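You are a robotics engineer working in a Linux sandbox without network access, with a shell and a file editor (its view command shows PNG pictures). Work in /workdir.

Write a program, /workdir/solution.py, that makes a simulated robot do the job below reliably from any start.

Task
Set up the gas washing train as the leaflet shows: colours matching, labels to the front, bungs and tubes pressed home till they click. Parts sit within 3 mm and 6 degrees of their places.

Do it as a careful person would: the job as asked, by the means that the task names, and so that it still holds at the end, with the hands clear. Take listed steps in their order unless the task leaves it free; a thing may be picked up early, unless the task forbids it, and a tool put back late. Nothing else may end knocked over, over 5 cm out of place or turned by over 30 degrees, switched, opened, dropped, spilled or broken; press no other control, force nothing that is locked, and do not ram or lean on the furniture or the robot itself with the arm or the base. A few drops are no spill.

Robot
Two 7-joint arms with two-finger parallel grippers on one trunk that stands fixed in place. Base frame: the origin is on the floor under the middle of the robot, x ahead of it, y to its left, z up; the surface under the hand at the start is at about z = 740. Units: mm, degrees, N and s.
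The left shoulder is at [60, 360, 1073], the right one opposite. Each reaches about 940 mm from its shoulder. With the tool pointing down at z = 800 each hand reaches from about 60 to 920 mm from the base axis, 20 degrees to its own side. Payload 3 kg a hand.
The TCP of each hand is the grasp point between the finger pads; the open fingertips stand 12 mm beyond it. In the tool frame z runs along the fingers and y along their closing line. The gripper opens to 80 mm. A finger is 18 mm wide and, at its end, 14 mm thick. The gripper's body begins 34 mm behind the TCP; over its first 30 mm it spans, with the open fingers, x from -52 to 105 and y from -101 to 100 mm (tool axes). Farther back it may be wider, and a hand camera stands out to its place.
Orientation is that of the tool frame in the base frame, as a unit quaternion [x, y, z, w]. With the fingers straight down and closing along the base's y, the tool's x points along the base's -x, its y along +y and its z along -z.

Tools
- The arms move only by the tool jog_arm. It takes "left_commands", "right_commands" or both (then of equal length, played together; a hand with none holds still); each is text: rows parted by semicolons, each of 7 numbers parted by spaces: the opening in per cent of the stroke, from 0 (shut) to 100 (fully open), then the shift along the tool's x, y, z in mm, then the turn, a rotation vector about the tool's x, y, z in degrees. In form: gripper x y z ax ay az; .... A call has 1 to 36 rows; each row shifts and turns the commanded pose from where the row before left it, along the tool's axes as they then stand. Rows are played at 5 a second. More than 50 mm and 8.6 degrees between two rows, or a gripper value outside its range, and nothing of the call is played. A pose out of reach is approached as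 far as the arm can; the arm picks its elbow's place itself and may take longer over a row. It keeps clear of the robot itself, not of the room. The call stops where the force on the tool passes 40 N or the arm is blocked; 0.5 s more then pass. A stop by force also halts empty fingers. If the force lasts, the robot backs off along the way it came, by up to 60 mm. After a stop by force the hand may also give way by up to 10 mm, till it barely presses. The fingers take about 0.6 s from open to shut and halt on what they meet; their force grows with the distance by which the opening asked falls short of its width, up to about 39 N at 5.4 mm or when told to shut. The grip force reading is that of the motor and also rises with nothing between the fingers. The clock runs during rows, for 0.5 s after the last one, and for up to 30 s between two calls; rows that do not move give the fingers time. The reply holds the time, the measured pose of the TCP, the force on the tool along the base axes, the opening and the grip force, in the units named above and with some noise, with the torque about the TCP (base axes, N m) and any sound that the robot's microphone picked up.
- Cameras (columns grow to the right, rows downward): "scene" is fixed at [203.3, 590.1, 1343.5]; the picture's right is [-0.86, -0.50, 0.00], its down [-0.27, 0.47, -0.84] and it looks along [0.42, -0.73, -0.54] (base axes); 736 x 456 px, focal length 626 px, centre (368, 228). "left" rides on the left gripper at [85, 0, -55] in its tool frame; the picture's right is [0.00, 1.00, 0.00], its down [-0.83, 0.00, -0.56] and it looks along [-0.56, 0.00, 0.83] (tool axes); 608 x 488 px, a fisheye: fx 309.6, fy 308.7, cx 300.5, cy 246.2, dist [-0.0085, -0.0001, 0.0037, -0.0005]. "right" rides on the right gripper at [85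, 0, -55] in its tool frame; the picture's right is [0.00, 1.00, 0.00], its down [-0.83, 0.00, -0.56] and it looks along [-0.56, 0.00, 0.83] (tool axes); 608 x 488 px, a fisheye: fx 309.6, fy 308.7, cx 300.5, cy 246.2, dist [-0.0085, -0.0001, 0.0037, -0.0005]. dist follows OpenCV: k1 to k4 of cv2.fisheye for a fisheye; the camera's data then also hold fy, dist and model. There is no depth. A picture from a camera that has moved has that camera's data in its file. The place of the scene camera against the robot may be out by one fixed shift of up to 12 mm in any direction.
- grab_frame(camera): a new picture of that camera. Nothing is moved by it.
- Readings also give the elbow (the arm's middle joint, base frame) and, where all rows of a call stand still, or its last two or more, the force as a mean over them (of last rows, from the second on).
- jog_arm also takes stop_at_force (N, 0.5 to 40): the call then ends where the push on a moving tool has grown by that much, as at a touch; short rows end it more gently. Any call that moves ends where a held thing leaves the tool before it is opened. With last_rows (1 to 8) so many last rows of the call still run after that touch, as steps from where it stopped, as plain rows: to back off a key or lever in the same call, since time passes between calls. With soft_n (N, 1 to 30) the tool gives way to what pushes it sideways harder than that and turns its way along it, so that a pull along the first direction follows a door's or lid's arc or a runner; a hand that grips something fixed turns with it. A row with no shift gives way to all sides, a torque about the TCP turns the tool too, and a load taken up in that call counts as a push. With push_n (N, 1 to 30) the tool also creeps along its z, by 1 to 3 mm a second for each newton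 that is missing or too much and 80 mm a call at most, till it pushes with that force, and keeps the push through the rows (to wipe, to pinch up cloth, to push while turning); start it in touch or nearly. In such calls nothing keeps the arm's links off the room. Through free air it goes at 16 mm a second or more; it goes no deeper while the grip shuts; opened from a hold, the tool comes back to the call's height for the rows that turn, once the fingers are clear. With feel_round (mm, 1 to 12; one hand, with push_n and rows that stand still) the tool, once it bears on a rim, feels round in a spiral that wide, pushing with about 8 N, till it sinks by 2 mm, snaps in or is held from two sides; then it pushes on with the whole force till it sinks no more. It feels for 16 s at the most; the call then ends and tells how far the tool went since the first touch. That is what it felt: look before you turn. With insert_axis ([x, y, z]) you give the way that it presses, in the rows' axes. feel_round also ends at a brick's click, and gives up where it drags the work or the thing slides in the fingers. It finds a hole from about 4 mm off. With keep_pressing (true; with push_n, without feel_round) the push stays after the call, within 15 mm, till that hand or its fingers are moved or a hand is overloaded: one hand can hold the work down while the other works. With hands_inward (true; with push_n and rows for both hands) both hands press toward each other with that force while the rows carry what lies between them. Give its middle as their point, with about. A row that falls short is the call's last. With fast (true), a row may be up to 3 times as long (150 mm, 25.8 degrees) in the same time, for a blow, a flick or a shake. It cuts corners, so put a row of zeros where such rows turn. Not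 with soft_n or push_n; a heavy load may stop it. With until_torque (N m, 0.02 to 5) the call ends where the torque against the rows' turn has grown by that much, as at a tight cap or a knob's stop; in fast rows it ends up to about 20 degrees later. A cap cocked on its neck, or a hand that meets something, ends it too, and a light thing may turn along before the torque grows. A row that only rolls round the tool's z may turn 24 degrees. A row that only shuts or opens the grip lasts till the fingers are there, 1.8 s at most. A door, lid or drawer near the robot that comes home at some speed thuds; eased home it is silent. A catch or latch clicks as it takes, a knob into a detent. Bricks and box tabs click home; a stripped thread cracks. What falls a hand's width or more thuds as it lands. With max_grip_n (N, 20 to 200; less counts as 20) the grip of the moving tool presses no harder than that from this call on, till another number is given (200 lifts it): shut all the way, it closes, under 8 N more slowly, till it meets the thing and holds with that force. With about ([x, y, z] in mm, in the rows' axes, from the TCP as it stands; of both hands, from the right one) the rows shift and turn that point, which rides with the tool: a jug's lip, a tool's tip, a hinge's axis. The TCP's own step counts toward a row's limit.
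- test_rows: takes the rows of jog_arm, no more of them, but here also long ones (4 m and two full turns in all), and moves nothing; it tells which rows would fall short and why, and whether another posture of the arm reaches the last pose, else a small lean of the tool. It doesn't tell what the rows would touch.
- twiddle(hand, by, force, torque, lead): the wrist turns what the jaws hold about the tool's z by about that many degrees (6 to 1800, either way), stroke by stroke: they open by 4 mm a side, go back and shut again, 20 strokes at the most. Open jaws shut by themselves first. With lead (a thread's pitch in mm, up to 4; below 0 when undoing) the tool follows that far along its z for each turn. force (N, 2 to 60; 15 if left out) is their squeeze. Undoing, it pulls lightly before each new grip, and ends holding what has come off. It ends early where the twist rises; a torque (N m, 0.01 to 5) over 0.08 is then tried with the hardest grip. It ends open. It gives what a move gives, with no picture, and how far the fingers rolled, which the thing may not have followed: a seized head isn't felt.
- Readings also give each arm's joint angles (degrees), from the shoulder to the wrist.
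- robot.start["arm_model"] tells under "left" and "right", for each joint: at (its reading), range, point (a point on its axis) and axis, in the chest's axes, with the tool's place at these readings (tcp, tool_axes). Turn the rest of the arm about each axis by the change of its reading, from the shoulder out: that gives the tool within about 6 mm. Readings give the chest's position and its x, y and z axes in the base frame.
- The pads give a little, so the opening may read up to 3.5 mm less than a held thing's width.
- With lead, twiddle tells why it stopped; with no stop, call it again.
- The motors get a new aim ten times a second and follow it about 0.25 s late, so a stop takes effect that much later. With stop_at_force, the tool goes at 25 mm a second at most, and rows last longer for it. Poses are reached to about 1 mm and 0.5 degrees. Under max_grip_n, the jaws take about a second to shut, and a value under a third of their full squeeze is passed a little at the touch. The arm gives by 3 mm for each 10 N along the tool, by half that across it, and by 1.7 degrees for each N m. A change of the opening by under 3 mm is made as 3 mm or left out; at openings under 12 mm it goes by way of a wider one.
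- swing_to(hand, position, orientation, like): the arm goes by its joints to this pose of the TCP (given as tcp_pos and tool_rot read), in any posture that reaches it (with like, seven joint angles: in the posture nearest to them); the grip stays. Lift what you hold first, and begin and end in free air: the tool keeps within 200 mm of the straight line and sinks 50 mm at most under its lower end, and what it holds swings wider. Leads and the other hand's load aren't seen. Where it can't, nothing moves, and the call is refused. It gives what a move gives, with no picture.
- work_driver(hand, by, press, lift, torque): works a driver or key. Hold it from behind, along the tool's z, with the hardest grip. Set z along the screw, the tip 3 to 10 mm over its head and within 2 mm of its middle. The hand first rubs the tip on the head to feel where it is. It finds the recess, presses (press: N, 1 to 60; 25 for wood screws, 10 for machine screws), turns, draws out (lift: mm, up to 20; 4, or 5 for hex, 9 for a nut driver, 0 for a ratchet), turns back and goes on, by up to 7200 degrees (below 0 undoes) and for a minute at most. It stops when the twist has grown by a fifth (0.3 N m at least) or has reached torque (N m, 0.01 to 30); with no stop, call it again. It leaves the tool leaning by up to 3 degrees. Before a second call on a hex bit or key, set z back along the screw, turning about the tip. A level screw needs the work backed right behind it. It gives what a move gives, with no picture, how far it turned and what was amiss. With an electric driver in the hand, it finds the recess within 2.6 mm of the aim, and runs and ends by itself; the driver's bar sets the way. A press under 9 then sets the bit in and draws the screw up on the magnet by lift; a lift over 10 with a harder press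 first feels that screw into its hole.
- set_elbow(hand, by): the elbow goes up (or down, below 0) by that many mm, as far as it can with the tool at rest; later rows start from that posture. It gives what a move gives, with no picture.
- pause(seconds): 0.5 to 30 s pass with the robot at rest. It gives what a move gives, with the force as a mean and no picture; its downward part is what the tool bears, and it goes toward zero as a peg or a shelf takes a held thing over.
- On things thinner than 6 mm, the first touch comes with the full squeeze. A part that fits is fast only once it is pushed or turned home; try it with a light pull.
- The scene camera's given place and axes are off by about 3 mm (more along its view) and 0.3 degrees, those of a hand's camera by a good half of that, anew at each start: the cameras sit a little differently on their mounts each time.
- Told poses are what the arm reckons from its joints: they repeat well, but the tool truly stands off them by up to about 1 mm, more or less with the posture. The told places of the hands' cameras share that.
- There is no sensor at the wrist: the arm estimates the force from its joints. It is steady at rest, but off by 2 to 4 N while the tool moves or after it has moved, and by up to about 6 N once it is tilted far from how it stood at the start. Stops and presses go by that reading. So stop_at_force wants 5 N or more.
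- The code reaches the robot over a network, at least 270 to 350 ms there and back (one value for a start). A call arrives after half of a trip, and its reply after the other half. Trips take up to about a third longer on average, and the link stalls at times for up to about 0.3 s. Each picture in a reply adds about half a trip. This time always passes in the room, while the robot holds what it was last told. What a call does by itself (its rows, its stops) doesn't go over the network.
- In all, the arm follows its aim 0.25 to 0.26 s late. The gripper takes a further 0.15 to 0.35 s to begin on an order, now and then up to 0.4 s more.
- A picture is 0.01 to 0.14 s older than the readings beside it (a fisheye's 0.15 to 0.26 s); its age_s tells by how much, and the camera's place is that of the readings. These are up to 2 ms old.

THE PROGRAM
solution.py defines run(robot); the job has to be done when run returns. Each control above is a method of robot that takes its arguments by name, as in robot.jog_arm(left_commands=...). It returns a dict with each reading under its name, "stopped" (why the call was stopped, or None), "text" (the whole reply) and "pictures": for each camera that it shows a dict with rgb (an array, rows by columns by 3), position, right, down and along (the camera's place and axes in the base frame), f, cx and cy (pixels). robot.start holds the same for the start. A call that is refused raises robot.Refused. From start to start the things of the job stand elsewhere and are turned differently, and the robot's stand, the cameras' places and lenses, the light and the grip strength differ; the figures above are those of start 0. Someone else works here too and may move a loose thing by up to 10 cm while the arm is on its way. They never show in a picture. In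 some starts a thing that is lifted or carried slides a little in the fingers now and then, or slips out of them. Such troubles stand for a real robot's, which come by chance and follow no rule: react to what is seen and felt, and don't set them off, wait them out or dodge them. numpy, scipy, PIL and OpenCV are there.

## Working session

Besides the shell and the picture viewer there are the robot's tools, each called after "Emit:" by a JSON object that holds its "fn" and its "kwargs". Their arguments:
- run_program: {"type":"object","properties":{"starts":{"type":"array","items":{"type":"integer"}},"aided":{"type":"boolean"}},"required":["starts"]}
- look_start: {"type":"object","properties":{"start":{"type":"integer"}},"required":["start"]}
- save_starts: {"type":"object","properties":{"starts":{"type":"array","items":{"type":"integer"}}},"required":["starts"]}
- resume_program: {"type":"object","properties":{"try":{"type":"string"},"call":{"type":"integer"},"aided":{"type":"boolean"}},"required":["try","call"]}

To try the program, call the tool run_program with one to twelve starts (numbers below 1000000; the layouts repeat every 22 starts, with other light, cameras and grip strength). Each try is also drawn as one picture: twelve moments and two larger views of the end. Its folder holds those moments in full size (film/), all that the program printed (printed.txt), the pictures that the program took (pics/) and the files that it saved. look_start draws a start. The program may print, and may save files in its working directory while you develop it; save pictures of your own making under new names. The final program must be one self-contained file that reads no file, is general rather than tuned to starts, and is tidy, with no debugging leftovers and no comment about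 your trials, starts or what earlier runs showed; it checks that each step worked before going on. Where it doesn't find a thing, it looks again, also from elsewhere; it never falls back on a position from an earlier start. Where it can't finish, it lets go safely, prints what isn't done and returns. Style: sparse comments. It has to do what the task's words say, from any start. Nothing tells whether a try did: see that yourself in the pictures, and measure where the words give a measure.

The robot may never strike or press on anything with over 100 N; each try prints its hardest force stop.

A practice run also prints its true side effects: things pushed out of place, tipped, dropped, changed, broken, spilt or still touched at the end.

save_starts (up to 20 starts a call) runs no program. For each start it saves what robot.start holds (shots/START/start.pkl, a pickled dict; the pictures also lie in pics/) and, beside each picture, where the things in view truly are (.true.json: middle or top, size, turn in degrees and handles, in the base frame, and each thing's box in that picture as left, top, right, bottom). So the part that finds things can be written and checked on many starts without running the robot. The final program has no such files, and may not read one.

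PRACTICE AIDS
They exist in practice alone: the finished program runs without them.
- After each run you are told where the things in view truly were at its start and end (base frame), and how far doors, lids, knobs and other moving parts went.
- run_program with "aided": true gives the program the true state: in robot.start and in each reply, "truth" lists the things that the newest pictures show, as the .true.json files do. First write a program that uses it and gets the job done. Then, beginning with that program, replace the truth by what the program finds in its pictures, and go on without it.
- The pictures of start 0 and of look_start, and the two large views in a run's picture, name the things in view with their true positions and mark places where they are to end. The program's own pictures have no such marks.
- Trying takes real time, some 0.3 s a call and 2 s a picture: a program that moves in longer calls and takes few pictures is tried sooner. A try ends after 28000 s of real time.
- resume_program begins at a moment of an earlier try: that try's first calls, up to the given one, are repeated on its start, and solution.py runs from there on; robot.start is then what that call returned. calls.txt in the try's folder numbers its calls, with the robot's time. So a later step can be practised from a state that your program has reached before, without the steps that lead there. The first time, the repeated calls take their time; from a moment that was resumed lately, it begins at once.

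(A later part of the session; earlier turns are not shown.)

```bash
cd /workdir; sed -n 1,330p src/e_parts.py
```

```text
# ---------------------------------------------------------------- parts

# A round stretch of a part that the fingers may pinch: how far behind its middle the TCP may stay, how far askew.
Grip = collections.namedtuple("Grip", "centre axis radius half backs skew cost")


def search_grid(near, step, z):
    if near is None:
        return floor_grid(np.arange(330, 1000, step), np.arange(-520, 480, step), z)
    span = np.arange(-140, 140, step)
    return floor_grid(near[0] + span, near[1] + span, z)


def pointing(axis):
    """A rotation whose z is the axis and whose y is about level."""
    side = unit(np.cross(Z, axis) if abs(axis[2]) < 0.96 else np.cross(axis, X))
    return np.array([np.cross(side, axis), side, axis]).T


def hold(point, yaw, pitch=0.0, roll=0.0):
    """A tool pose from above, leaning by pitch about its closing line and by roll across it."""
    return frame(point, tool_rotation(yaw) @ turn(X, roll) @ turn(Y, pitch))


@functools.cache
def slants():
    """Tool rotations from above with any yaw and many a lean, and how far they lean."""
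    ways = itertools.product(np.arange(0, 360, 7.5), range(-28, 57, 7), (0, -8, 8, -17, 17, -28, 28))
    rotations = np.array([hold((0, 0, 0), yaw, pitch, roll)[:3, :3] for yaw, pitch, roll in ways])
    return rotations, np.degrees(np.arccos(np.minimum(-rotations[:, 2, 2], 1)))


def lying_hold(point, radius, yaw, pitch):
    """A tool pose that pinches a rod along z, of this radius, as deep as the bench under it allows."""
    tool = hold(point, yaw, pitch)
    return shifted(tool, (radius - np.abs(turn(Y, pitch)[0]) @ (9, 0, 12) - 0.7) * unit(tool[:3, 2] * (1, 1, 0)))


def lying(height, tilt, spin=0):
    return frame(height * Z, turn(Y, tilt) @ turn(Z, spin))


def rings(*levels, count=8):
    """Points round the z axis, for each (height, radius)."""
    return np.array([radius * heading(a) + z * Z for z, radius in levels for a in np.arange(count) * 360 / count])


def lattice(xs, ys, zs):
    return np.array(list(itertools.product(xs, ys, zs)), float)


class Part:
    """A part's shape, how to find it and how to hold it. Its z points up when it is in place."""
    rods, round, rolls, lift, tip, firm = (), False, False, 30, (0, 0, 0), 0
    entered, leeway, give = 6, 1.0, 2.5
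    play, depths = (3, 0.2, 3, 1, 4, 1), range(6, 130, 12)

    def __init__(self, name, colour, place, seats=()):
        self.name, self.colour, self.place, self.seats = name, colour, place, seats
        self.pose, self.done, self.shifts = None, False, 0
        self.fallen, self.last_seen, self.first_seen, self.failures = False, None, None, []

    def grasp_table(self, fitting):
        """The tool's poses in the part's frame, the widths between the pads, and the costs."""
        rows = list(self.grasps(fitting))
        if not fitting and (self.fallen or lean(self.pose) > 15):
            rows += [row for grip in self.grips for row in self.pinches(grip)]
        return [np.array(column) for column in zip(*rows)]

    def pinches(self, grip):
        """Ways to pick the part up from however it lies."""
        centre, axis = apply(self.pose, grip.centre), self.pose[:3, :3] @ grip.axis
        rotations, leans = turn(Z, bearing(axis)) @ slants()[0], slants()[1]
        skews = np.arcsin(np.minimum(np.abs(rotations[:, :, 1] @ axis), 0.99))
        askew = np.minimum((2 * grip.radius + 18 * np.sin(skews)) / np.cos(skews),
                           2 * grip.radius * np.cos(skews) + 2 * grip.half * np.sin(skews))
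        widths = 2 * grip.radius + 4 * ((askew - 2 * grip.radius + 0.5) // 4)
        sunk = np.abs(rotations[:, 2]) @ (9, grip.radius + 18, 12) + 0.7 - (centre[2] - TABLE)
        least = np.maximum(sunk / -rotations[:, 2, 2], grip.backs[0])
        for backs in (least, least + 3.5):
            tools = inverse(self.pose) @ frames(centre - backs[:, None] * rotations[:, :, 2], Rotation.from_matrix(rotations))
            costs = grip.cost + leans / 20 + backs / 10 + (np.degrees(skews) / min(0.55 * grip.skew, 34)) ** 2
            usable = (np.degrees(skews) < grip.skew) & (backs < grip.backs[1])
            yield from zip(tools[usable], widths[usable], costs[usable])

    def swivelled(self, grasps, share=1.0):
        """The grasps as they are when the part is fitted."""
        return grasps

    def solids_at(self, pose):
        return [(pose @ own, half, corner) for own, half, corner in self.solids]

    def outlines(self, pose, view):
        eye = apply(inverse(pose), view.eye)
        lines = [rod_outline(np.array(a, float), np.array(b, float), radius, radius, eye) for a, b, radius in self.rods]
        return [(self.colour + " tint", 0.015, placed(np.concatenate(lines, 1), pose))]

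    def held_outlines(self, pose, view):
        return self.outlines(pose, view)

    def fit(self, views, pose):
        return fit_level(views, self.outlines, pose, reaches=(12, 6, 3, 2))

    def refit(self, views, bench):
        return self.fit(views, self.pose)

    def shown(self, view, pose):
        """The share of the part's plainer outlines in view that lies on or near an edge."""
        hits, count = 0, 0
        for name, floor, outline in (line for line in self.outlines(pose, view) if line[1] > 0.01):
            at, normal, good, seen = find_edges(view, name, outline, 4, floor)
            hits += (good & (np.linalg.norm(at - view.project(outline[0]), axis=1) < 2.5)).sum()
            count += seen.sum()
        return hits / count if count > 8 else 1.0

    def fit_held(self, views, grasp, more):
        """The grasp as it truly is, from views given in the tool's frame, and the share of the outline that fits."""
        return self.adjust_grasp(views, grasp, more, (16, 8, 4, 2))

    def adjust_grasp(self, views, grasp, more, reaches):
        def pose(x):
            return nudged(np.eye(4), x) @ inverse(grasp)

        def outlines(x, view):  # x[6] lets blur thicken the outline, which else would pass for nearness
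            return [(name, floor, np.stack([points + x[6] * inward, along, inward]))
                    for name, floor, (points, along, inward) in self.held_outlines(pose(x), view)] + more(pose(x), view)

        play = (2.5, 0.3, 2.5, 4, 4, 4) if self.fallen else self.play
        x, share = fit_outline(views, outlines, np.zeros(7), np.r_[play, 3] / 3, reaches)
        return inverse(pose(x)), share

    def find(self, views, bench, near=None):
        """The part's pose, or None if the views don't show it."""
        guess = self.guess(views, bench, near)
        if guess is None:
            return None
        pose, share = self.fit(nearest_views(views, guess[:3, 3], 4), guess)
        return pose if share > 0.3 else guess

    def home(self, tray, views=()):
        """Where the part goes, from what it goes into, which the views (if any) show."""
        pose = tray @ self.place
        if all(seat.done for seat, _ in self.seats):
            points = [seat.opening(views, x) for seat, x in self.seats]
            pose[:2, 3] = np.mean(points, 0)[:2]
            if len(points) == 2:
                pose[:3, :3] = turn(Z, bearing(points[1] - points[0]))
        return pose

    def homes(self, home):
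        """The poses in which the part may be let go."""
        return self.turned(home, range(0, 360, 15) if self.round else (0,))

    def turned(self, pose, yaws):
        """The pose turned about the part's tip."""
        return np.array([pose @ frame(self.tip, turn(Z, yaw)) @ frame(-np.array(self.tip)) for yaw in yaws])

    def likeness(self, views, poses):
        """How well the views show the part's marks at each of these poses."""
        return sum(weight * mosaic(views, name or self.colour, carried(poses, points)).mean(1)
                   for name, weight, points in self.marks)

    def unrest(self, poses, solids):
        """A cost for floating over what is there or sinking into it, and a small one for lying high."""
        points = np.vstack(part_points(self, np.eye(4)))
        world = carried(poses, points[:, :3])
        gaps = np.min([distance(shape, world) for shape in solids] + [world[..., 2] - TABLE], 0) - points[:, 3] + 1.5
        return 0.03 * np.maximum(np.abs(gaps.min(1)) - 1, 0) + 0.004 * np.minimum(world[..., 2].mean(1) - TABLE, 35)

    def tumble(self, views, solids, poses, spreads, level=False):
        """Improves poses by chance steps of these sizes, dropping the worse ones. Returns the best and its score."""
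        random, about = np.random.default_rng(0), frame(self.anchor, poses[0, :3, :3].T if level else np.eye(3))
        freedom = (1, 1, 0, 0, 0, 2.5) if level else (1, 1, 1, 2.5, 2.5, 2.5)
        middle = apply(poses[0], self.anchor)
        solids = [shape for shape in solids if distance(shape, middle) < 130]
        for spread in spreads:
            steps = random.normal(size=(900 // len(poses), len(poses), 6)) * spread * freedom
            steps *= random.random(steps.shape) < 0.6
            steps[0] = 0
            moves = frames(steps[..., :3].reshape(-1, 3), Rotation.from_rotvec(np.radians(steps[..., 3:].reshape(-1, 3))))
            tries = (poses @ about @ moves.reshape(len(steps), -1, 4, 4) @ inverse(about)).reshape(-1, 4, 4)
            scores = (self.likeness(views, tries) - self.unrest(tries, solids)).reshape(len(steps), -1)
            order = np.argsort(-scores.max(0))[:max(2 * len(poses) // 3, 2)]
            poses = tries.reshape(len(steps), -1, 4, 4)[scores.argmax(0)[order], order]
        return poses[0], scores.max()

    def likeliest(self, views, solids):
        """The likeliest pose of the part however it may lie, and its score."""
        def doubt(points):
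            away = points - (points if self.last_seen is None else self.last_seen)
            return 0.001 * np.maximum(np.linalg.norm(away[..., :2], axis=-1) - 150, 0)

        grids = [search_grid(None, 4.0, TABLE + z) for z in self.depths]
        layers = [mosaic(views, self.marks[0][0] or self.colour, grid) for grid in grids]
        cells = np.ravel([cv2.blur(layer, (3, 3)) - cv2.blur(layer, (25, 25)) for layer in layers])
        spots, cells = np.reshape(grids, (-1, 3))[cells > 0.15], cells[cells > 0.15]
        room = np.min([distance(shape, spots) for shape in solids], 0)
        cells *= (room > self.depths[0] - 5) * np.maximum(1 - 2 * doubt(spots), 0.1)
        best = None, 0.0
        for _ in range(6):
            if not cells.any() or best[1] > 0.9:
                break
            away = np.linalg.norm(spots - spots[cells.argmax()], axis=1)
            seeds = np.resize(spots[(away < 25) & (cells > 0.7 * cells.max())], (4000, 3))
            near, cells = nearest_views(views, seeds.mean(0), 5), cells * (away > 45)
            yaws = Rotation.from_rotvec(np.arange(len(seeds))[:, None] * Z)
            flats = frames(0 * seeds + TABLE * Z, yaws) @ np.resize(self.lies, (len(seeds), 4, 4))
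            strays = np.random.default_rng(0).uniform(-1.3, 1.3, seeds.shape) * self.depths[0]
            flats[:, :2, 3] += (seeds + strays - carried(flats, self.anchor[None])[:, 0])[:, :2]
            poses = np.vstack([frames(seeds, Rotation.random(len(seeds), 0)) @ frame(-self.anchor), flats])
            poses = poses[np.argsort(self.unrest(poses, []) / 3 - self.likeness(near, poses))[:60]]
            pose, score = self.refit_fallen(near, solids, self.tumble(near, solids, poses, (6, 5, 4, 3, 2.5, 2, 1.5))[0])
            best = max(best, (pose, score - doubt(pose[:3, 3]) - self.backdrop(pose)), key=lambda fit: fit[1])
        return best

    def backdrop(self, pose):
        """How much of the part's likeness at a pose was there already while the part was elsewhere."""
        if self.first_seen is None:
            return 0
        (start, views), point = self.first_seen, apply(pose, self.anchor)
        elsewhere = np.linalg.norm(point - apply(start, self.anchor)) > 25
        return elsewhere * max(self.likeness(nearest_views(views, point, 5), pose[None])[0] - 0.15, 0)

    def refit_fallen(self, views, solids, pose, twins=None):
        """Improves a pose, trying the ways of lying that look much like it too, and lays it flat if it nearly is."""
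        twins = [pose @ frame(self.anchor, twin) @ frame(-self.anchor) for twin in twins or self.twins]
        fits = [self.tumble(views, solids, np.array([twin] * 2), (3, 2, 1.2, 0.8, 0.5)) for twin in twins]
        pose, score = max(fits, key=lambda fit: fit[1])
        if self.rolls:
            pose = frame(pose[:3, 3], pointing(pose[:3, 2]))
        for lie in self.lies:
            off = pose[:3, :3] @ lie[:3, :3].T
            flat = upright(0, 0, TABLE, bearing(off[:, 0] - np.cross(Z, off[:, 1]))) @ lie
            shift = apply(pose, self.anchor) - apply(flat, self.anchor)
            if lean(off) < 14 and abs(shift[2]) < 6:
                flats = np.array([shifted(flat, shift * (1, 1, 0))] * 2)
                flat, flat_score = self.tumble(views, solids, flats, (2, 1.2, 0.6), level=True)
                return flat if flat_score > score - 0.2 else pose, score
        return pose, score - 0.08

    def find_anyhow(self, views, solids):
        """Takes the likeliest pose of all for the part's, unless the one found the usual way is as likely."""
        pose, score = self.likeliest(views, solids)
        if score < 0.5:
            return
        if self.pose is not None:
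            usual, found = (self.likeness(nearest_views(views, apply(p, self.anchor), 5), p[None])[0] for p in (self.pose, pose))
            away, tilt = np.linalg.norm(apply(pose, self.anchor) - apply(self.pose, self.anchor)), pose[:3, 2] @ self.pose[:3, 2]
            if usual > found - 0.15 or away < 6 and tilt > 0.96:
                return
        self.pose, self.fallen = pose, True

    def resting(self):
        """How the part has to rest on the bench to be fitted from there."""
        return self.lies[0]

    def lettings(self):
        """The poses over a spot on the bench in which the part may be let go, with their costs."""
        return [(self.resting(), 0)]

    def as_it_is(self):
        """The part's pose, brought down over a spot on the bench."""
        pose = frame(rotation=self.pose[:3, :3]) @ frame(-self.anchor)
        points = np.vstack(part_points(self, pose))
        return raised(pose, (points[:, 3] - 1.5 - points[:, 2]).max())


class Bottle(Part):
    """Origin under its foot; the label faces -y."""
    solids = [solid((0, 0, 30), (25, 25, 30), 6), solid((0, 0, 63), (25, 25, 5), 25), solid((0, 0, 74), (22, 22, 10), 22)]
    catches, hover, lift = (17,), 27, 33
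    grips = [Grip(80 * Z, Z, 21.5, 4, (0, 3), 12, 1)]
    lies = [np.eye(4)] + [lying(25, 90, spin) for spin in range(0, 360, 90)]
    anchor, depths = 42 * Z, (25, 45, 65)
    twins = [turn(X, flip) @ turn(Z, face) for flip in (0, 180) for face in range(0, 360, 90)]
    marks = [("foreign", 0.8, np.vstack([lattice((-21, 21), (-21, 21), (3, 20, 40, 57)), rings((81, 18))])),
             ("foreign", -0.8, np.vstack([lattice((-27, 27), (-27, 27), (-3, 20, 40, 66, 76)), rings((88, 20))])),
             ("", 0.6, lattice((-13, 0, 13), (-25,), (32, 54))), ("", 0.2, lattice((-13, 13), (-25,), (38, 48))),
             ("", -0.5, np.vstack([lattice((-20, 20), (-25,), (33, 43, 53)), lattice((-11, 0, 11), (-25,), (25, 61))])),
             ("dark", 0.3, rings((81, 19), count=12))]

    def grasps(self, fitting):
        for pitch in (0, -15, 15, -30, 30):
            yield hold(57 * Z + pitch / 3.5 * Y, 90, pitch), 50, abs(pitch) / 12
        for yaw, pitch in itertools.product(range(0, 360, 10), range(-36, 37, 6)) if not fitting else ():
            yield hold(80 * Z, yaw, pitch), 43, 1 + abs(pitch) / 12

    def lettings(self):
        return [(lie, lean(lie) / 9) for lie in self.lies[:5 if self.fallen else 1]]

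    def home(self, tray, views=()):
        def outlines(pose, view):
            return [("light", 0.02, placed(rectangle((0, 0, 18.3), 25.75, 25.75, 1, (14, 14)), pose))]

        pose = tray @ self.place
        seen, share = fit_level(views, outlines, pose, (2, 2, 0.05), (4, 2)) if views else (pose, 0)
        return seen if share > 0.3 else pose

    def opening(self, views, x):
        if views:
            pose, share = self.fit(views, self.pose)
            if share > 0.3 and gap(pose, self.pose)[0] < 3:
                self.pose = pose
        return self.pose[:3, 3]

    def guess(self, views, bench, near):
        def ring(points):
            r = np.linalg.norm(points, axis=-1)
            return np.abs(r - 19) < 2.2, (r < 12) | (np.abs(r - 25.5) < 2.5)

        found, feet = [], []
        for z, around in ((0, near), (6, bench.tray[:, 3]), (23, bench.tray[:, 3])):
            grid = search_grid(around, 2.0, TABLE + z + 81)
            found += [(score, x, y, TABLE + z) for score, x, y, _ in
                      match(mosaic(views, "dark", grid), grid, ring, 30, count=4, apart=45) if score > 0.27]
        for _, *foot in sorted(found, reverse=True):
            if bench.bears(foot) and len(feet) < 4 and all(np.linalg.norm(foot - other) > 45 for other in feet):
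                feet.append(np.array(foot))
        if not feet:
            return None
        yaws = np.arange(0, 360, 4.0)
        labels = np.array([[self.label_scores(views, foot, yaws, colour) for foot in feet] for colour in COLOURS])
        for colour, k in zip(*linear_sum_assignment(labels.max(2), maximize=True)):
            if COLOURS[colour] == self.colour:
                return upright(*feet[k], yaws[labels[colour, k].argmax()])
        return None

    @staticmethod
```

```bash
cd /workdir; sed -n 330,640p src/e_parts.py
```

```text
    @staticmethod
    def label_scores(views, foot, yaws, colour):
        """How well a label of this colour shows on the bottle, for each way it may be turned."""
        spots = [(x, -25.2, z) for x in (-12, -4, 4, 12, -21, 21) for z in (33, 43, 53)]
        points = np.array([apply(upright(*foot, yaw), spots) for yaw in yaws])
        normals, middle = np.array([heading(yaw - 90) for yaw in yaws]), foot + 43 * Z
        total, weight = np.zeros((2, len(yaws)))
        for view in nearest_views(views, middle, 8):
            value, seen = view.warp(colour, points)
            facing = normals @ unit(view.eye - middle)
            share = seen.mean(1) * np.maximum(facing - 0.1, -0.15 * facing)
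            total += share * (value[:, :12].mean(1) - 0.7 * value[:, 12:].mean(1))
            weight += share
        return total / (weight + 0.1)

    def outlines(self, pose, view):
        label = placed(rectangle((0, 0, 0), 16, 14, -1, (9, 10)), pose @ frame((0, -25.2, 43), turn(X, 90)))
        facing = -unit(view.eye - apply(pose, (0, -25, 43))) @ pose[:3, 1]
        return [("light", 0.03, placed(circle((0, 0, 80.3), 21.4, 1, 30, apply(inverse(pose), view.eye)), pose)),
                (self.colour + "ness", 0.015 if facing > 0.15 else np.inf, label)]

    def held_outlines(self, pose, view):
        return self.outlines(pose, view)[1:]

    def fit(self, views, pose):
        return fit_level(views, self.outlines, pose, (10, 10, 10), (8, 4, 2))


class Bung(Part):
    """Origin in the middle of its top; the off-centre hole lies along x."""
    solids = [solid((0, 0, -13), (19.6, 19.6, 13), 19.6)]
    catches, hover, give = (12,), 30, 4.5
    crown, play = [(0, 0, 0)], (0.2, 0.3, 3, 1, 4, 6)
    grips = [Grip(-13 * Z, Z, 18.5, 13, (8, 12), 90, 0)]
    rolls, lies = True, [frame(26 * Z), lying(19.4, 84), lying(0, 180)]
    anchor, twins = -13 * Z, [turn(X, a) for a in (0, 90, 180, 270)] + [turn(Y, 90), turn(Y, 270)]
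    marks = [("", 2, rings((-1, 18.2), (-25, 15.6), count=16)), ("", -2, rings((1.5, 21.5), (-27.5, 18.4), count=16))]

    def grasps(self, fitting):
        for yaw, pitch in itertools.product(range(0, 360, 15), (0, -15, 15, -30, 30)[:3 if fitting else 5]):
            yield hold((2 + abs(pitch) / 10) * Z, yaw, pitch), 39, abs(pitch) / 5 + abs(wrap(yaw - 90)) / 150

    def lettings(self):
        """Let go at a slant, it tips onto its foot or, on the way there from its head, onto its side."""
        tilts = itertools.product((10, 20, 30, 84, 96, 108), range(0, 360, 30)) if self.fallen else ()
        return [(self.lies[0], 0)] + [(lying(max(26 * np.cos(np.radians(tilt)) + 16.7 * np.sin(np.radians(tilt)),
                                                 19.5 * np.sin(np.radians(tilt))), tilt, spin), tilt / 12) for tilt, spin in tilts]

    def opening(self, views, x):
        if views:
            pose, share = fit_level(views, lambda p, view: self.outlines(p, view, (x,)), self.pose, (2, 2, 2), (5, 3, 2))
            if share > 0.3 and gap(pose, self.pose)[0] < 3:
                self.pose = pose
        return apply(self.pose, x * X)

    @staticmethod
    def bare(points, margin):
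        """Which points of the top's plane lie this far inside the rim and off the holes."""
        middle, aside = (np.linalg.norm(points[..., :2] - (x, 0), axis=-1) for x in (0, 11))
        return np.minimum(19.6 - middle, np.minimum(middle, aside) - 4) > margin

    def guess(self, views, bench, near):
        grid = search_grid(near, 3.0, TABLE + 26)
        score, x, y, _ = match(mosaic(views, self.colour, grid), grid, patch(19, 19, 19, 12), 33)[0]
        return upright(x, y, TABLE + 26, 0) if score > 0.35 else None

    def outlines(self, pose, view, holes=(0, 11)):
        eye = apply(inverse(pose), view.eye)
        lines = [circle((0, 0, 0), 19.6, -1, 32, eye)] + [bore(x * X, eye) for x in holes]
        return [(self.colour + "ness", 0.03, placed(np.concatenate(lines, 1), pose))]

    def held_outlines(self, pose, view):
        """The rubber is squashed along the fingers' closing line."""
        squash = max(37.3 - view.opening, 0) / 39
        eye, squashed = apply(inverse(pose), view.eye), frame(pose[:3, 3], np.diag(1 - squash * np.array([0.25, 1, 0])) @ pose[:3, :3])
        holes = np.concatenate([bore(x * X, eye) for x in (0, 11)], 1)
        return [(self.colour + " fill", 0.03, placed(rod_outline(-26 * Z, 0 * Z, 16.7, 19.6, eye, 10), squashed)),
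                ("light", 0.03, placed(holes, squashed))]

    def fit(self, views, pose):
        pose, _ = fit_level(views, lambda p, view: self.outlines(p, view, ()), pose, reaches=(10, 5))
        yaws = np.arange(0, 360, 3.0)
        spots = np.array([11 * heading(a) for a in yaws])[:, None] + rings((0, 2), count=6)
        strength = mosaic(views, self.colour + "ness", apply(pose, spots)).mean(1)
        return fit_level(views, self.outlines, pose @ upright(0, 0, 0, yaws[strength.argmin()]), reaches=(3, 2))


class Tube(Part):
    """A glass part, whose tip goes into the last of its seats first."""
    entered, leeway = 20, 1.7

    def resting(self):
        return max(self.lies, key=lambda lie: lie[2, :3] @ self.pose[2, :3])

    def tip_outlines(self, pose, view, top, with_end):
        """The glass tip in front of the bung, whose pose is top. Its middle is clear: only the walls show its end."""
        eye, tip = apply(inverse(pose), view.eye), self.tip + 2.5 * Z  # the last bit tapers and doesn't show
        sides = rod_outline(tip, tip + 28 * Z, 3, 3, eye, 10)[:, :20] * np.array([1, 1, -1])[:, None, None]
        near = bearing(eye - tip)
        ends = [(tip + 3 * heading(near + a), heading(near + 90), -Z) for a in (-60, -54, -48, 48, 54, 60)]
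        outline = placed(np.concatenate([sides, np.stack(ends, 1)], 1) if with_end else sides, pose)
        points, eye = apply(inverse(top), outline[0]), apply(inverse(top), view.eye)
        behind = eye + (points - eye) * eye[2] / (eye[2] - points[:, 2:])
        return [(self.seats[-1][0].colour, np.where(Bung.bare(behind, 1.5), 0.03, np.inf), outline)]


class Link(Tube):
    """Origin in the middle of its sleeve; the long leg hangs at +x."""
    rods = (((-24, 0, 0), (24, 0, 0), 5.9), ((39.5, 0, -30), (39.5, 0, -24), 5), ((-39.5, 0, -30), (-39.5, 0, -24), 5))
    solids = [solid((0, 0, 0), (6, 6, 42.5), 6, turn(Y, 90)), solid((39.5, 0, -54), (4, 4, 54), 4),
              solid((-39.5, 0, -30), (4, 4, 30), 4)]
    catches, hover, lift, tip, entered = (78, 30), 96, 93, (39.5, 0, -108), 34
    firm, crown, play = 30, [(x, 0, 6) for x in (0, 15, -15, 15)], (1.5, 0.15, 1.5, 4, 4, 0.7)
    grips = [Grip(0 * Z, X, 6, 25, (2, 10), 30, 0)] + [Grip((x, 0, -27), Z, 5, 3, (2, 10), 14, 2) for x in (39.5, -39.5)]
    grips += [Grip((39.5, 0, z), Z, 3, 10, (2, 11), 14, 1 - z / 30) for z in (-50, -63, -76, -89, -100)]
    lies = [lying(6, 88.4, spin) for spin in (90, -90)]
    anchor, twins = 0 * Z, [np.eye(3), turn(Z, 180)]
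    marks = [("", 0.6, rings((-21, 3), (0, 3), (21, 3), count=4) @ turn(Y, 90)),
             ("", -0.5, rings((-28, 3), (-18, 9), (0, 9), (18, 9), (28, 3), count=4) @ turn(Y, 90)),
             ("", 0.5, lattice((-42.5, -36.5, 36.5, 42.5), (0,), (-28.5, -25.5))),
             ("glint", 0.4, lattice((39.5,), (0,), range(-102, -40, 6))),
             ("glint", -0.4, lattice((32, 47), (0,), range(-102, -40, 12)))]

    def grasps(self, fitting):
        """With the camera on the short leg's side, the hand has to lean aside for it to see the long one."""
        for yaw, pitch, roll in itertools.product((180, 0), (0, -15, 15, -30, 30), range(-40, 41, 10)):
            pose = hold((0, 0, 0), yaw, pitch, roll)
            if yaw or abs(roll) >= 20:
                yield shifted(pose, -2 * pose[:3, 2]), 12, abs(pitch) / 12 + abs(roll) / 20 + 0.7 * (yaw == 0)
        for yaw, pitch in itertools.product((90, -90), (-48, -54)) if lean(self.pose) > 45 else ():
            yield lying_hold((39.5, 0, -25), 5.2, yaw, pitch), 10, 2 + 2 * (not fitting)

    def swivelled(self, grasps, share=1.0):
        """Held by the long leg's collar, the link is turned about that till the leg is near the fingers' line."""
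        slant = np.degrees(np.arcsin(grasps[:, 1, 2]))
        angles = share * (27 * np.sign(slant) - slant) * (np.abs(grasps[:, 0, 1]) > 0.95)
        collar = np.array([39.5, 0, -27])
        return np.reshape([frame(collar, turn(X, a)) @ frame(-collar) for a in angles], (-1, 4, 4)) @ grasps

    def homes(self, home):
        """A fallen link is first hung into its seat by the long leg alone, and then taken anew by its sleeve."""
        return raised(self.turned(home, range(0, 360, 20)), 37) if self.fallen else home[None]

    def guess(self, views, bench, near):
        if all(seat.done for seat, _ in self.seats):
            hanging = self.turned(self.home(bench.tray), range(0, 360, 3))
            hanging = np.vstack([raised(hanging, height) for height in range(1, 34, 4)])
            scores = self.likeness(nearest_views(views, hanging[0, :3, 3], 5), hanging)
            if scores.max() > 0.5:
                return hanging[scores.argmax()]
        grid = search_grid(near, 2.0, TABLE + 116)
        score, x, y, yaw = match(mosaic(views, self.colour, grid), grid, patch(24, 6), 38, np.arange(-130, -50, 4.0))[0]
        return upright(x, y, TABLE + 116, yaw) if score > 0.3 else None


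class DryingTube(Tube):
    """Origin under its collar."""
    rods, round = (((0, 0, 0), (0, 0, 6), 5.2),), True
    solids = [solid((0, 0, 4.5), (4, 4, 34.5), 4), solid((0, 0, 56.5), (9, 9, 17.5), 9)]
    catches, hover, lift, tip = (30,), 74, 45, (0, 0, -30)
    crown, play = [(0, 0, 74)], (1, 0.2, 0.5, 2, 4, 2)
    grips = [Grip(57 * Z, Z, 8.6, 17, (2, 10), 65, 0), Grip(3 * Z, Z, 5, 3, (2, 10), 45, 3), Grip(-18 * Z, Z, 3, 12, (2, 10), 30, 4)]
    rolls, lies = True, [lying(8.6, 90)]
    anchor, twins = 57 * Z, [np.eye(3), turn(X, 180)]
    marks = [("pale", 0.9, rings((44, 5), (57, 5), (71, 5), count=6)), ("pale", 0.3, rings((3, 3), count=4)),
             ("pale", -0.9, rings((3, 10), (22, 8), (44, 13), (57, 13), (71, 13), (79, 5), count=6)),
             ("glint", 0.3, lattice((0,), (0,), range(-26, 36, 5))), ("glint", -0.3, rings((-20, 8), (-8, 8), (20, 8), count=4))]

    def grasps(self, fitting):
        for yaw, pitch in itertools.product(range(0, 360, 30), (0, -15, 15, -30, 30, -45, 45)):
            yield hold(59 * Z, yaw, pitch), 17.5, abs(pitch) / 15
        for yaw, pitch in itertools.product(range(0, 360, 30), (-45, -51)):
            yield lying_hold(58 * Z, 8.6, yaw, pitch), 17.5, 4

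    def guess(self, views, bench, near):
        feet = apply(bench.rack, np.arange(-160, 160, 1.0)[:, None] * X + 86 * Z)

        def around(name, height, radius):
            return mosaic(views, name, feet[:, None] + rings((height, radius))).mean(1)

        score = (around("white", 5, 3.5) - around("white", 0, 10)) * around("white", 72, 4)
        return frame(feet[score.argmax()], bench.rack[:3, :3]) if score.max() > 0.1 else None

    def held_outlines(self, pose, view):
        eye = apply(inverse(pose), view.eye) - 6 * Z
        near_rim = placed(circle(6 * Z, 5.2, -1, 20, eye)[:, np.r_[-4:4]], pose)
        return [("whiteness", 0.02, self.outlines(pose, view)[0][2]),
                ("whiteness", 0.02 if unit(eye)[2] > 0.4 else np.inf, near_rim)]

    def fit_held(self, views, grasp, more):
        """The collar's upper and lower rim are easily mixed up, so the fit starts from several slants."""
        fits = [self.adjust_grasp(views, nudged(grasp, (0, 0, 0, 0, pitch, 0)), more, (5, 3, 2)) for pitch in (0, -3, 3)]
        return max(fits + [super().fit_held(views, grasp, more)], key=lambda fit: fit[1] - gap(fit[0], grasp)[1] / 100)

    def fit(self, views, pose):
        return fit_level(views, self.outlines, pose, (10, 10, 0.01), (5, 3, 2))


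class Funnel(Tube):
    """Origin under its collar; the bulb lies along z."""
    rods, round = (((0, 0, 0), (0, 0, 6), 5.2),), True
    solids = [solid((0, 0, -16), (3, 3, 62), 3), solid((0, 0, 3), (5.2, 5.2, 3), 5.2),
              solid((0, 0, 50), (10, 10, 4), 10), solid((0, 0, 65), (15.5, 15.5, 12), 15.5)]
    catches, hover, tip = (78,), 122, (0, 0, -78)
    crown, play = [(0, 0, 77)], (2, 0.3, 2, 3, 3, 3)
    grips = [Grip(62 * Z, Z, 15.5, 11, (2, 9.5), 62, 0), Grip(3 * Z, Z, 5, 3, (2, 10), 14, 2)]
    grips += [Grip(z * Z, Z, 3, 10, (2, 11), 14, 2 - z / 25) for z in (-25, -45, -60)]
    rolls, lies = True, [lying(10.1, 85)]
    anchor, twins = 3 * Z, [np.eye(3), turn(X, 180)]
    marks = [("", 0.6, rings((1.5, 3), (4.5, 3), count=4)), ("", -0.6, rings((-5, 3), (3, 10), (11, 3), count=4)),
             ("glint", 0.7, lattice((0,), (0,), np.r_[-74:-6:6, 12:44:6])), ("glint", -0.7, rings(*((z, 8) for z in (-65, -45, -25, 25)), count=4)),
             ("foreign", 0.4, rings((58, 11), (72, 12), count=6)), ("foreign", -0.4, rings((58, 22), (84, 12), count=6))]

    def grasps(self, fitting):
        """It is held by the bulb so that the hand's camera sees the tip."""
        for roll, pitch in itertools.product((0, -5, 5), (42, 38)):
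            rotation = turn(Y, -85) @ turn(X, roll) @ DOWN @ turn(Y, pitch)
            yield frame(62 * Z, rotation) @ frame(-(2 + abs(roll) / 1.4) * Z), 31, abs(roll) / 7 + (43 - pitch) / 4 + 2 * (not fitting)

    def guess(self, views, bench, near):
        spots = []
        for z in TABLE + np.arange(9, 36, 8.0):
            grid = search_grid(near, 2.5, z)
            peaks = match(mosaic(views, "red", grid), grid, patch(5, 5, 5, 9), 15, count=5)
            spots += [(score, x, y, z) for score, x, y, _ in peaks if score > 0.1]
        collars = []
        for _, *spot in sorted(spots, reverse=True):
            if len(collars) < 4 and all(np.linalg.norm(spot - c) > 25 for c in collars):
                collars.append(np.array(spot))
        score, pose = max((self.along_stem(nearest_views(views, c, 6), c) for c in collars),
                          key=lambda found: found[0], default=(0, None))
        return pose if score > 0.22 else None

    @staticmethod
    def along_stem(views, collar):
        """Looks for the pale stem through a red spot and for the bulb at its end. Returns a score and the pose."""
        span = np.arange(-7, 7.1, 1.0)
        cloud = collar + np.stack(np.meshgrid(span, span, span), -1).reshape(-1, 3)
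        redness = mosaic(views, "red", cloud)
        collar = np.average(cloud, 0, np.maximum(redness - 0.7 * redness.max(), 0) + 1e-9)
        axes = np.array([np.cos(p) * heading(a) + np.sin(p) * Z
                         for a in np.arange(0, 360, 2.0) for p in np.radians(np.arange(-19, 24, 3.0))])
        sides = unit(np.cross(Z, axes))

        def glint(along, across):
            return mosaic(views, "glint", collar + np.asarray(along)[:, None, None] * axes + across * sides).mean(0)

        stem, bulb = np.r_[np.arange(-78, -8, 6.0), np.arange(9, 42, 6.0)], np.arange(52, 72, 6.0)
        score = glint(stem, 0) - (glint(stem, -8) + glint(stem, 8)) / 2
        score += sum(glint(bulb, k) - glint(-bulb, k) for k in (-11, -7, 7, 11)) / 8
        sunk = TABLE - collar[2] + np.maximum(15.5 - 62 * axes[:, 2], 3 + 81 * axes[:, 2])
        score -= 0.04 * np.maximum(sunk - 2, 0)
        best = score.argmax()
        return score[best] * redness.max(), frame(collar - 3 * axes[best], pointing(axes[best]))

    def outlines(self, pose, view):
        eye = apply(inverse(pose), view.eye)
        stem = [rod_outline(a * Z, b * Z, 2.3, 2.3, eye, n)[:, :2 * n] for a, b, n in ((-84, 2, 14), (6, 46, 6))]
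        return super().outlines(pose, view) + [("pallor", 0.006, placed(np.concatenate(stem, 1), pose))]

    def refit(self, views, bench):
        guess = self.guess(views, bench, self.pose[:3, 3]) if len(views) == 2 else None
        return self.fit(views, self.pose if guess is None else guess)

    def fit(self, views, pose):
        x, share = fit_outline(views, lambda x, view: self.outlines(nudged(pose, np.r_[x, 0]), view),
                               np.zeros(5), np.array([2, 3, 3, 2, 1]), (5, 3, 2))
        pose = nudged(pose, np.r_[x, 0])
        aloft = apply(pose, [62 * Z, self.tip])[:, 2] - TABLE - (15.5, 3)
        if aloft.max() < 6:
            flat = upright(*pose[:2, 3], TABLE, bearing(pose[:, 2])) @ self.lies[0]
            return fit_level(views, self.outlines, flat, (2, 2, 1), (3, 2))
        return raised(frame(pose[:3, 3], pointing(pose[:3, 2])), max(-aloft.min(), 0)), share


class Rack(Part):
    """The tubing rack, which may be slid out of the way for a while. Origin under its middle."""
    solids = [solid((0, 0, 2.5), (171, 31, 2.5)), solid((0, 0, 75), (169, 12, 11)),
              solid((-164, 0, 40), (5, 12, 40)), solid((164, 0, 40), (5, 12, 40))]
    anchor, lift = 86 * Z, 0

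    def __init__(self, pose):
        super().__init__("tubing rack", "wood", None)
        self.pose = pose

    def grasps(self, fitting):
        for x, yaw, pitch in itertools.product(range(-150, 151, 15), (0, 180), (0, -15, 15, -30, 30)):
            yield hold((x, 0, 82), yaw, pitch), 24, abs(x) / 100 + abs(pitch) / 12

    def outlines(self, pose, view):
        return rack_outlines(pose, view)

    def refit(self, views, bench):
        return fit_level(views, self.outlines, self.pose, (2, 2, 1), (4, 2))[0], 1.0


def parts_list():
    """The parts in the leaflet's order, each with its place in the tray's frame and the openings it goes into."""
    bottles = [Bottle(c + " bottle", c, frame((x, 0, 6))) for c, x in zip(COLOURS, (-90, 0, 90))]
    red, blue, yellow = [Bung(b.colour + " bung", b.colour, raised(b.place, 98), [(b, 0)]) for b in bottles]
    return bottles + [red, blue, yellow,
                      Link("blue link tube", "blue", frame((-39.5, 0, 134)), [(red, 11), (blue, 0)]),
                      Link("yellow link tube", "yellow", frame((50.5, 0, 134)), [(blue, 11), (yellow, 0)]),
                      Funnel("thistle funnel", "red", frame((-90, 0, 104)), [(red, 0)]),
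                      DryingTube("drying tube", "white", frame((101, 0, 104)), [(yellow, 11)])]
```

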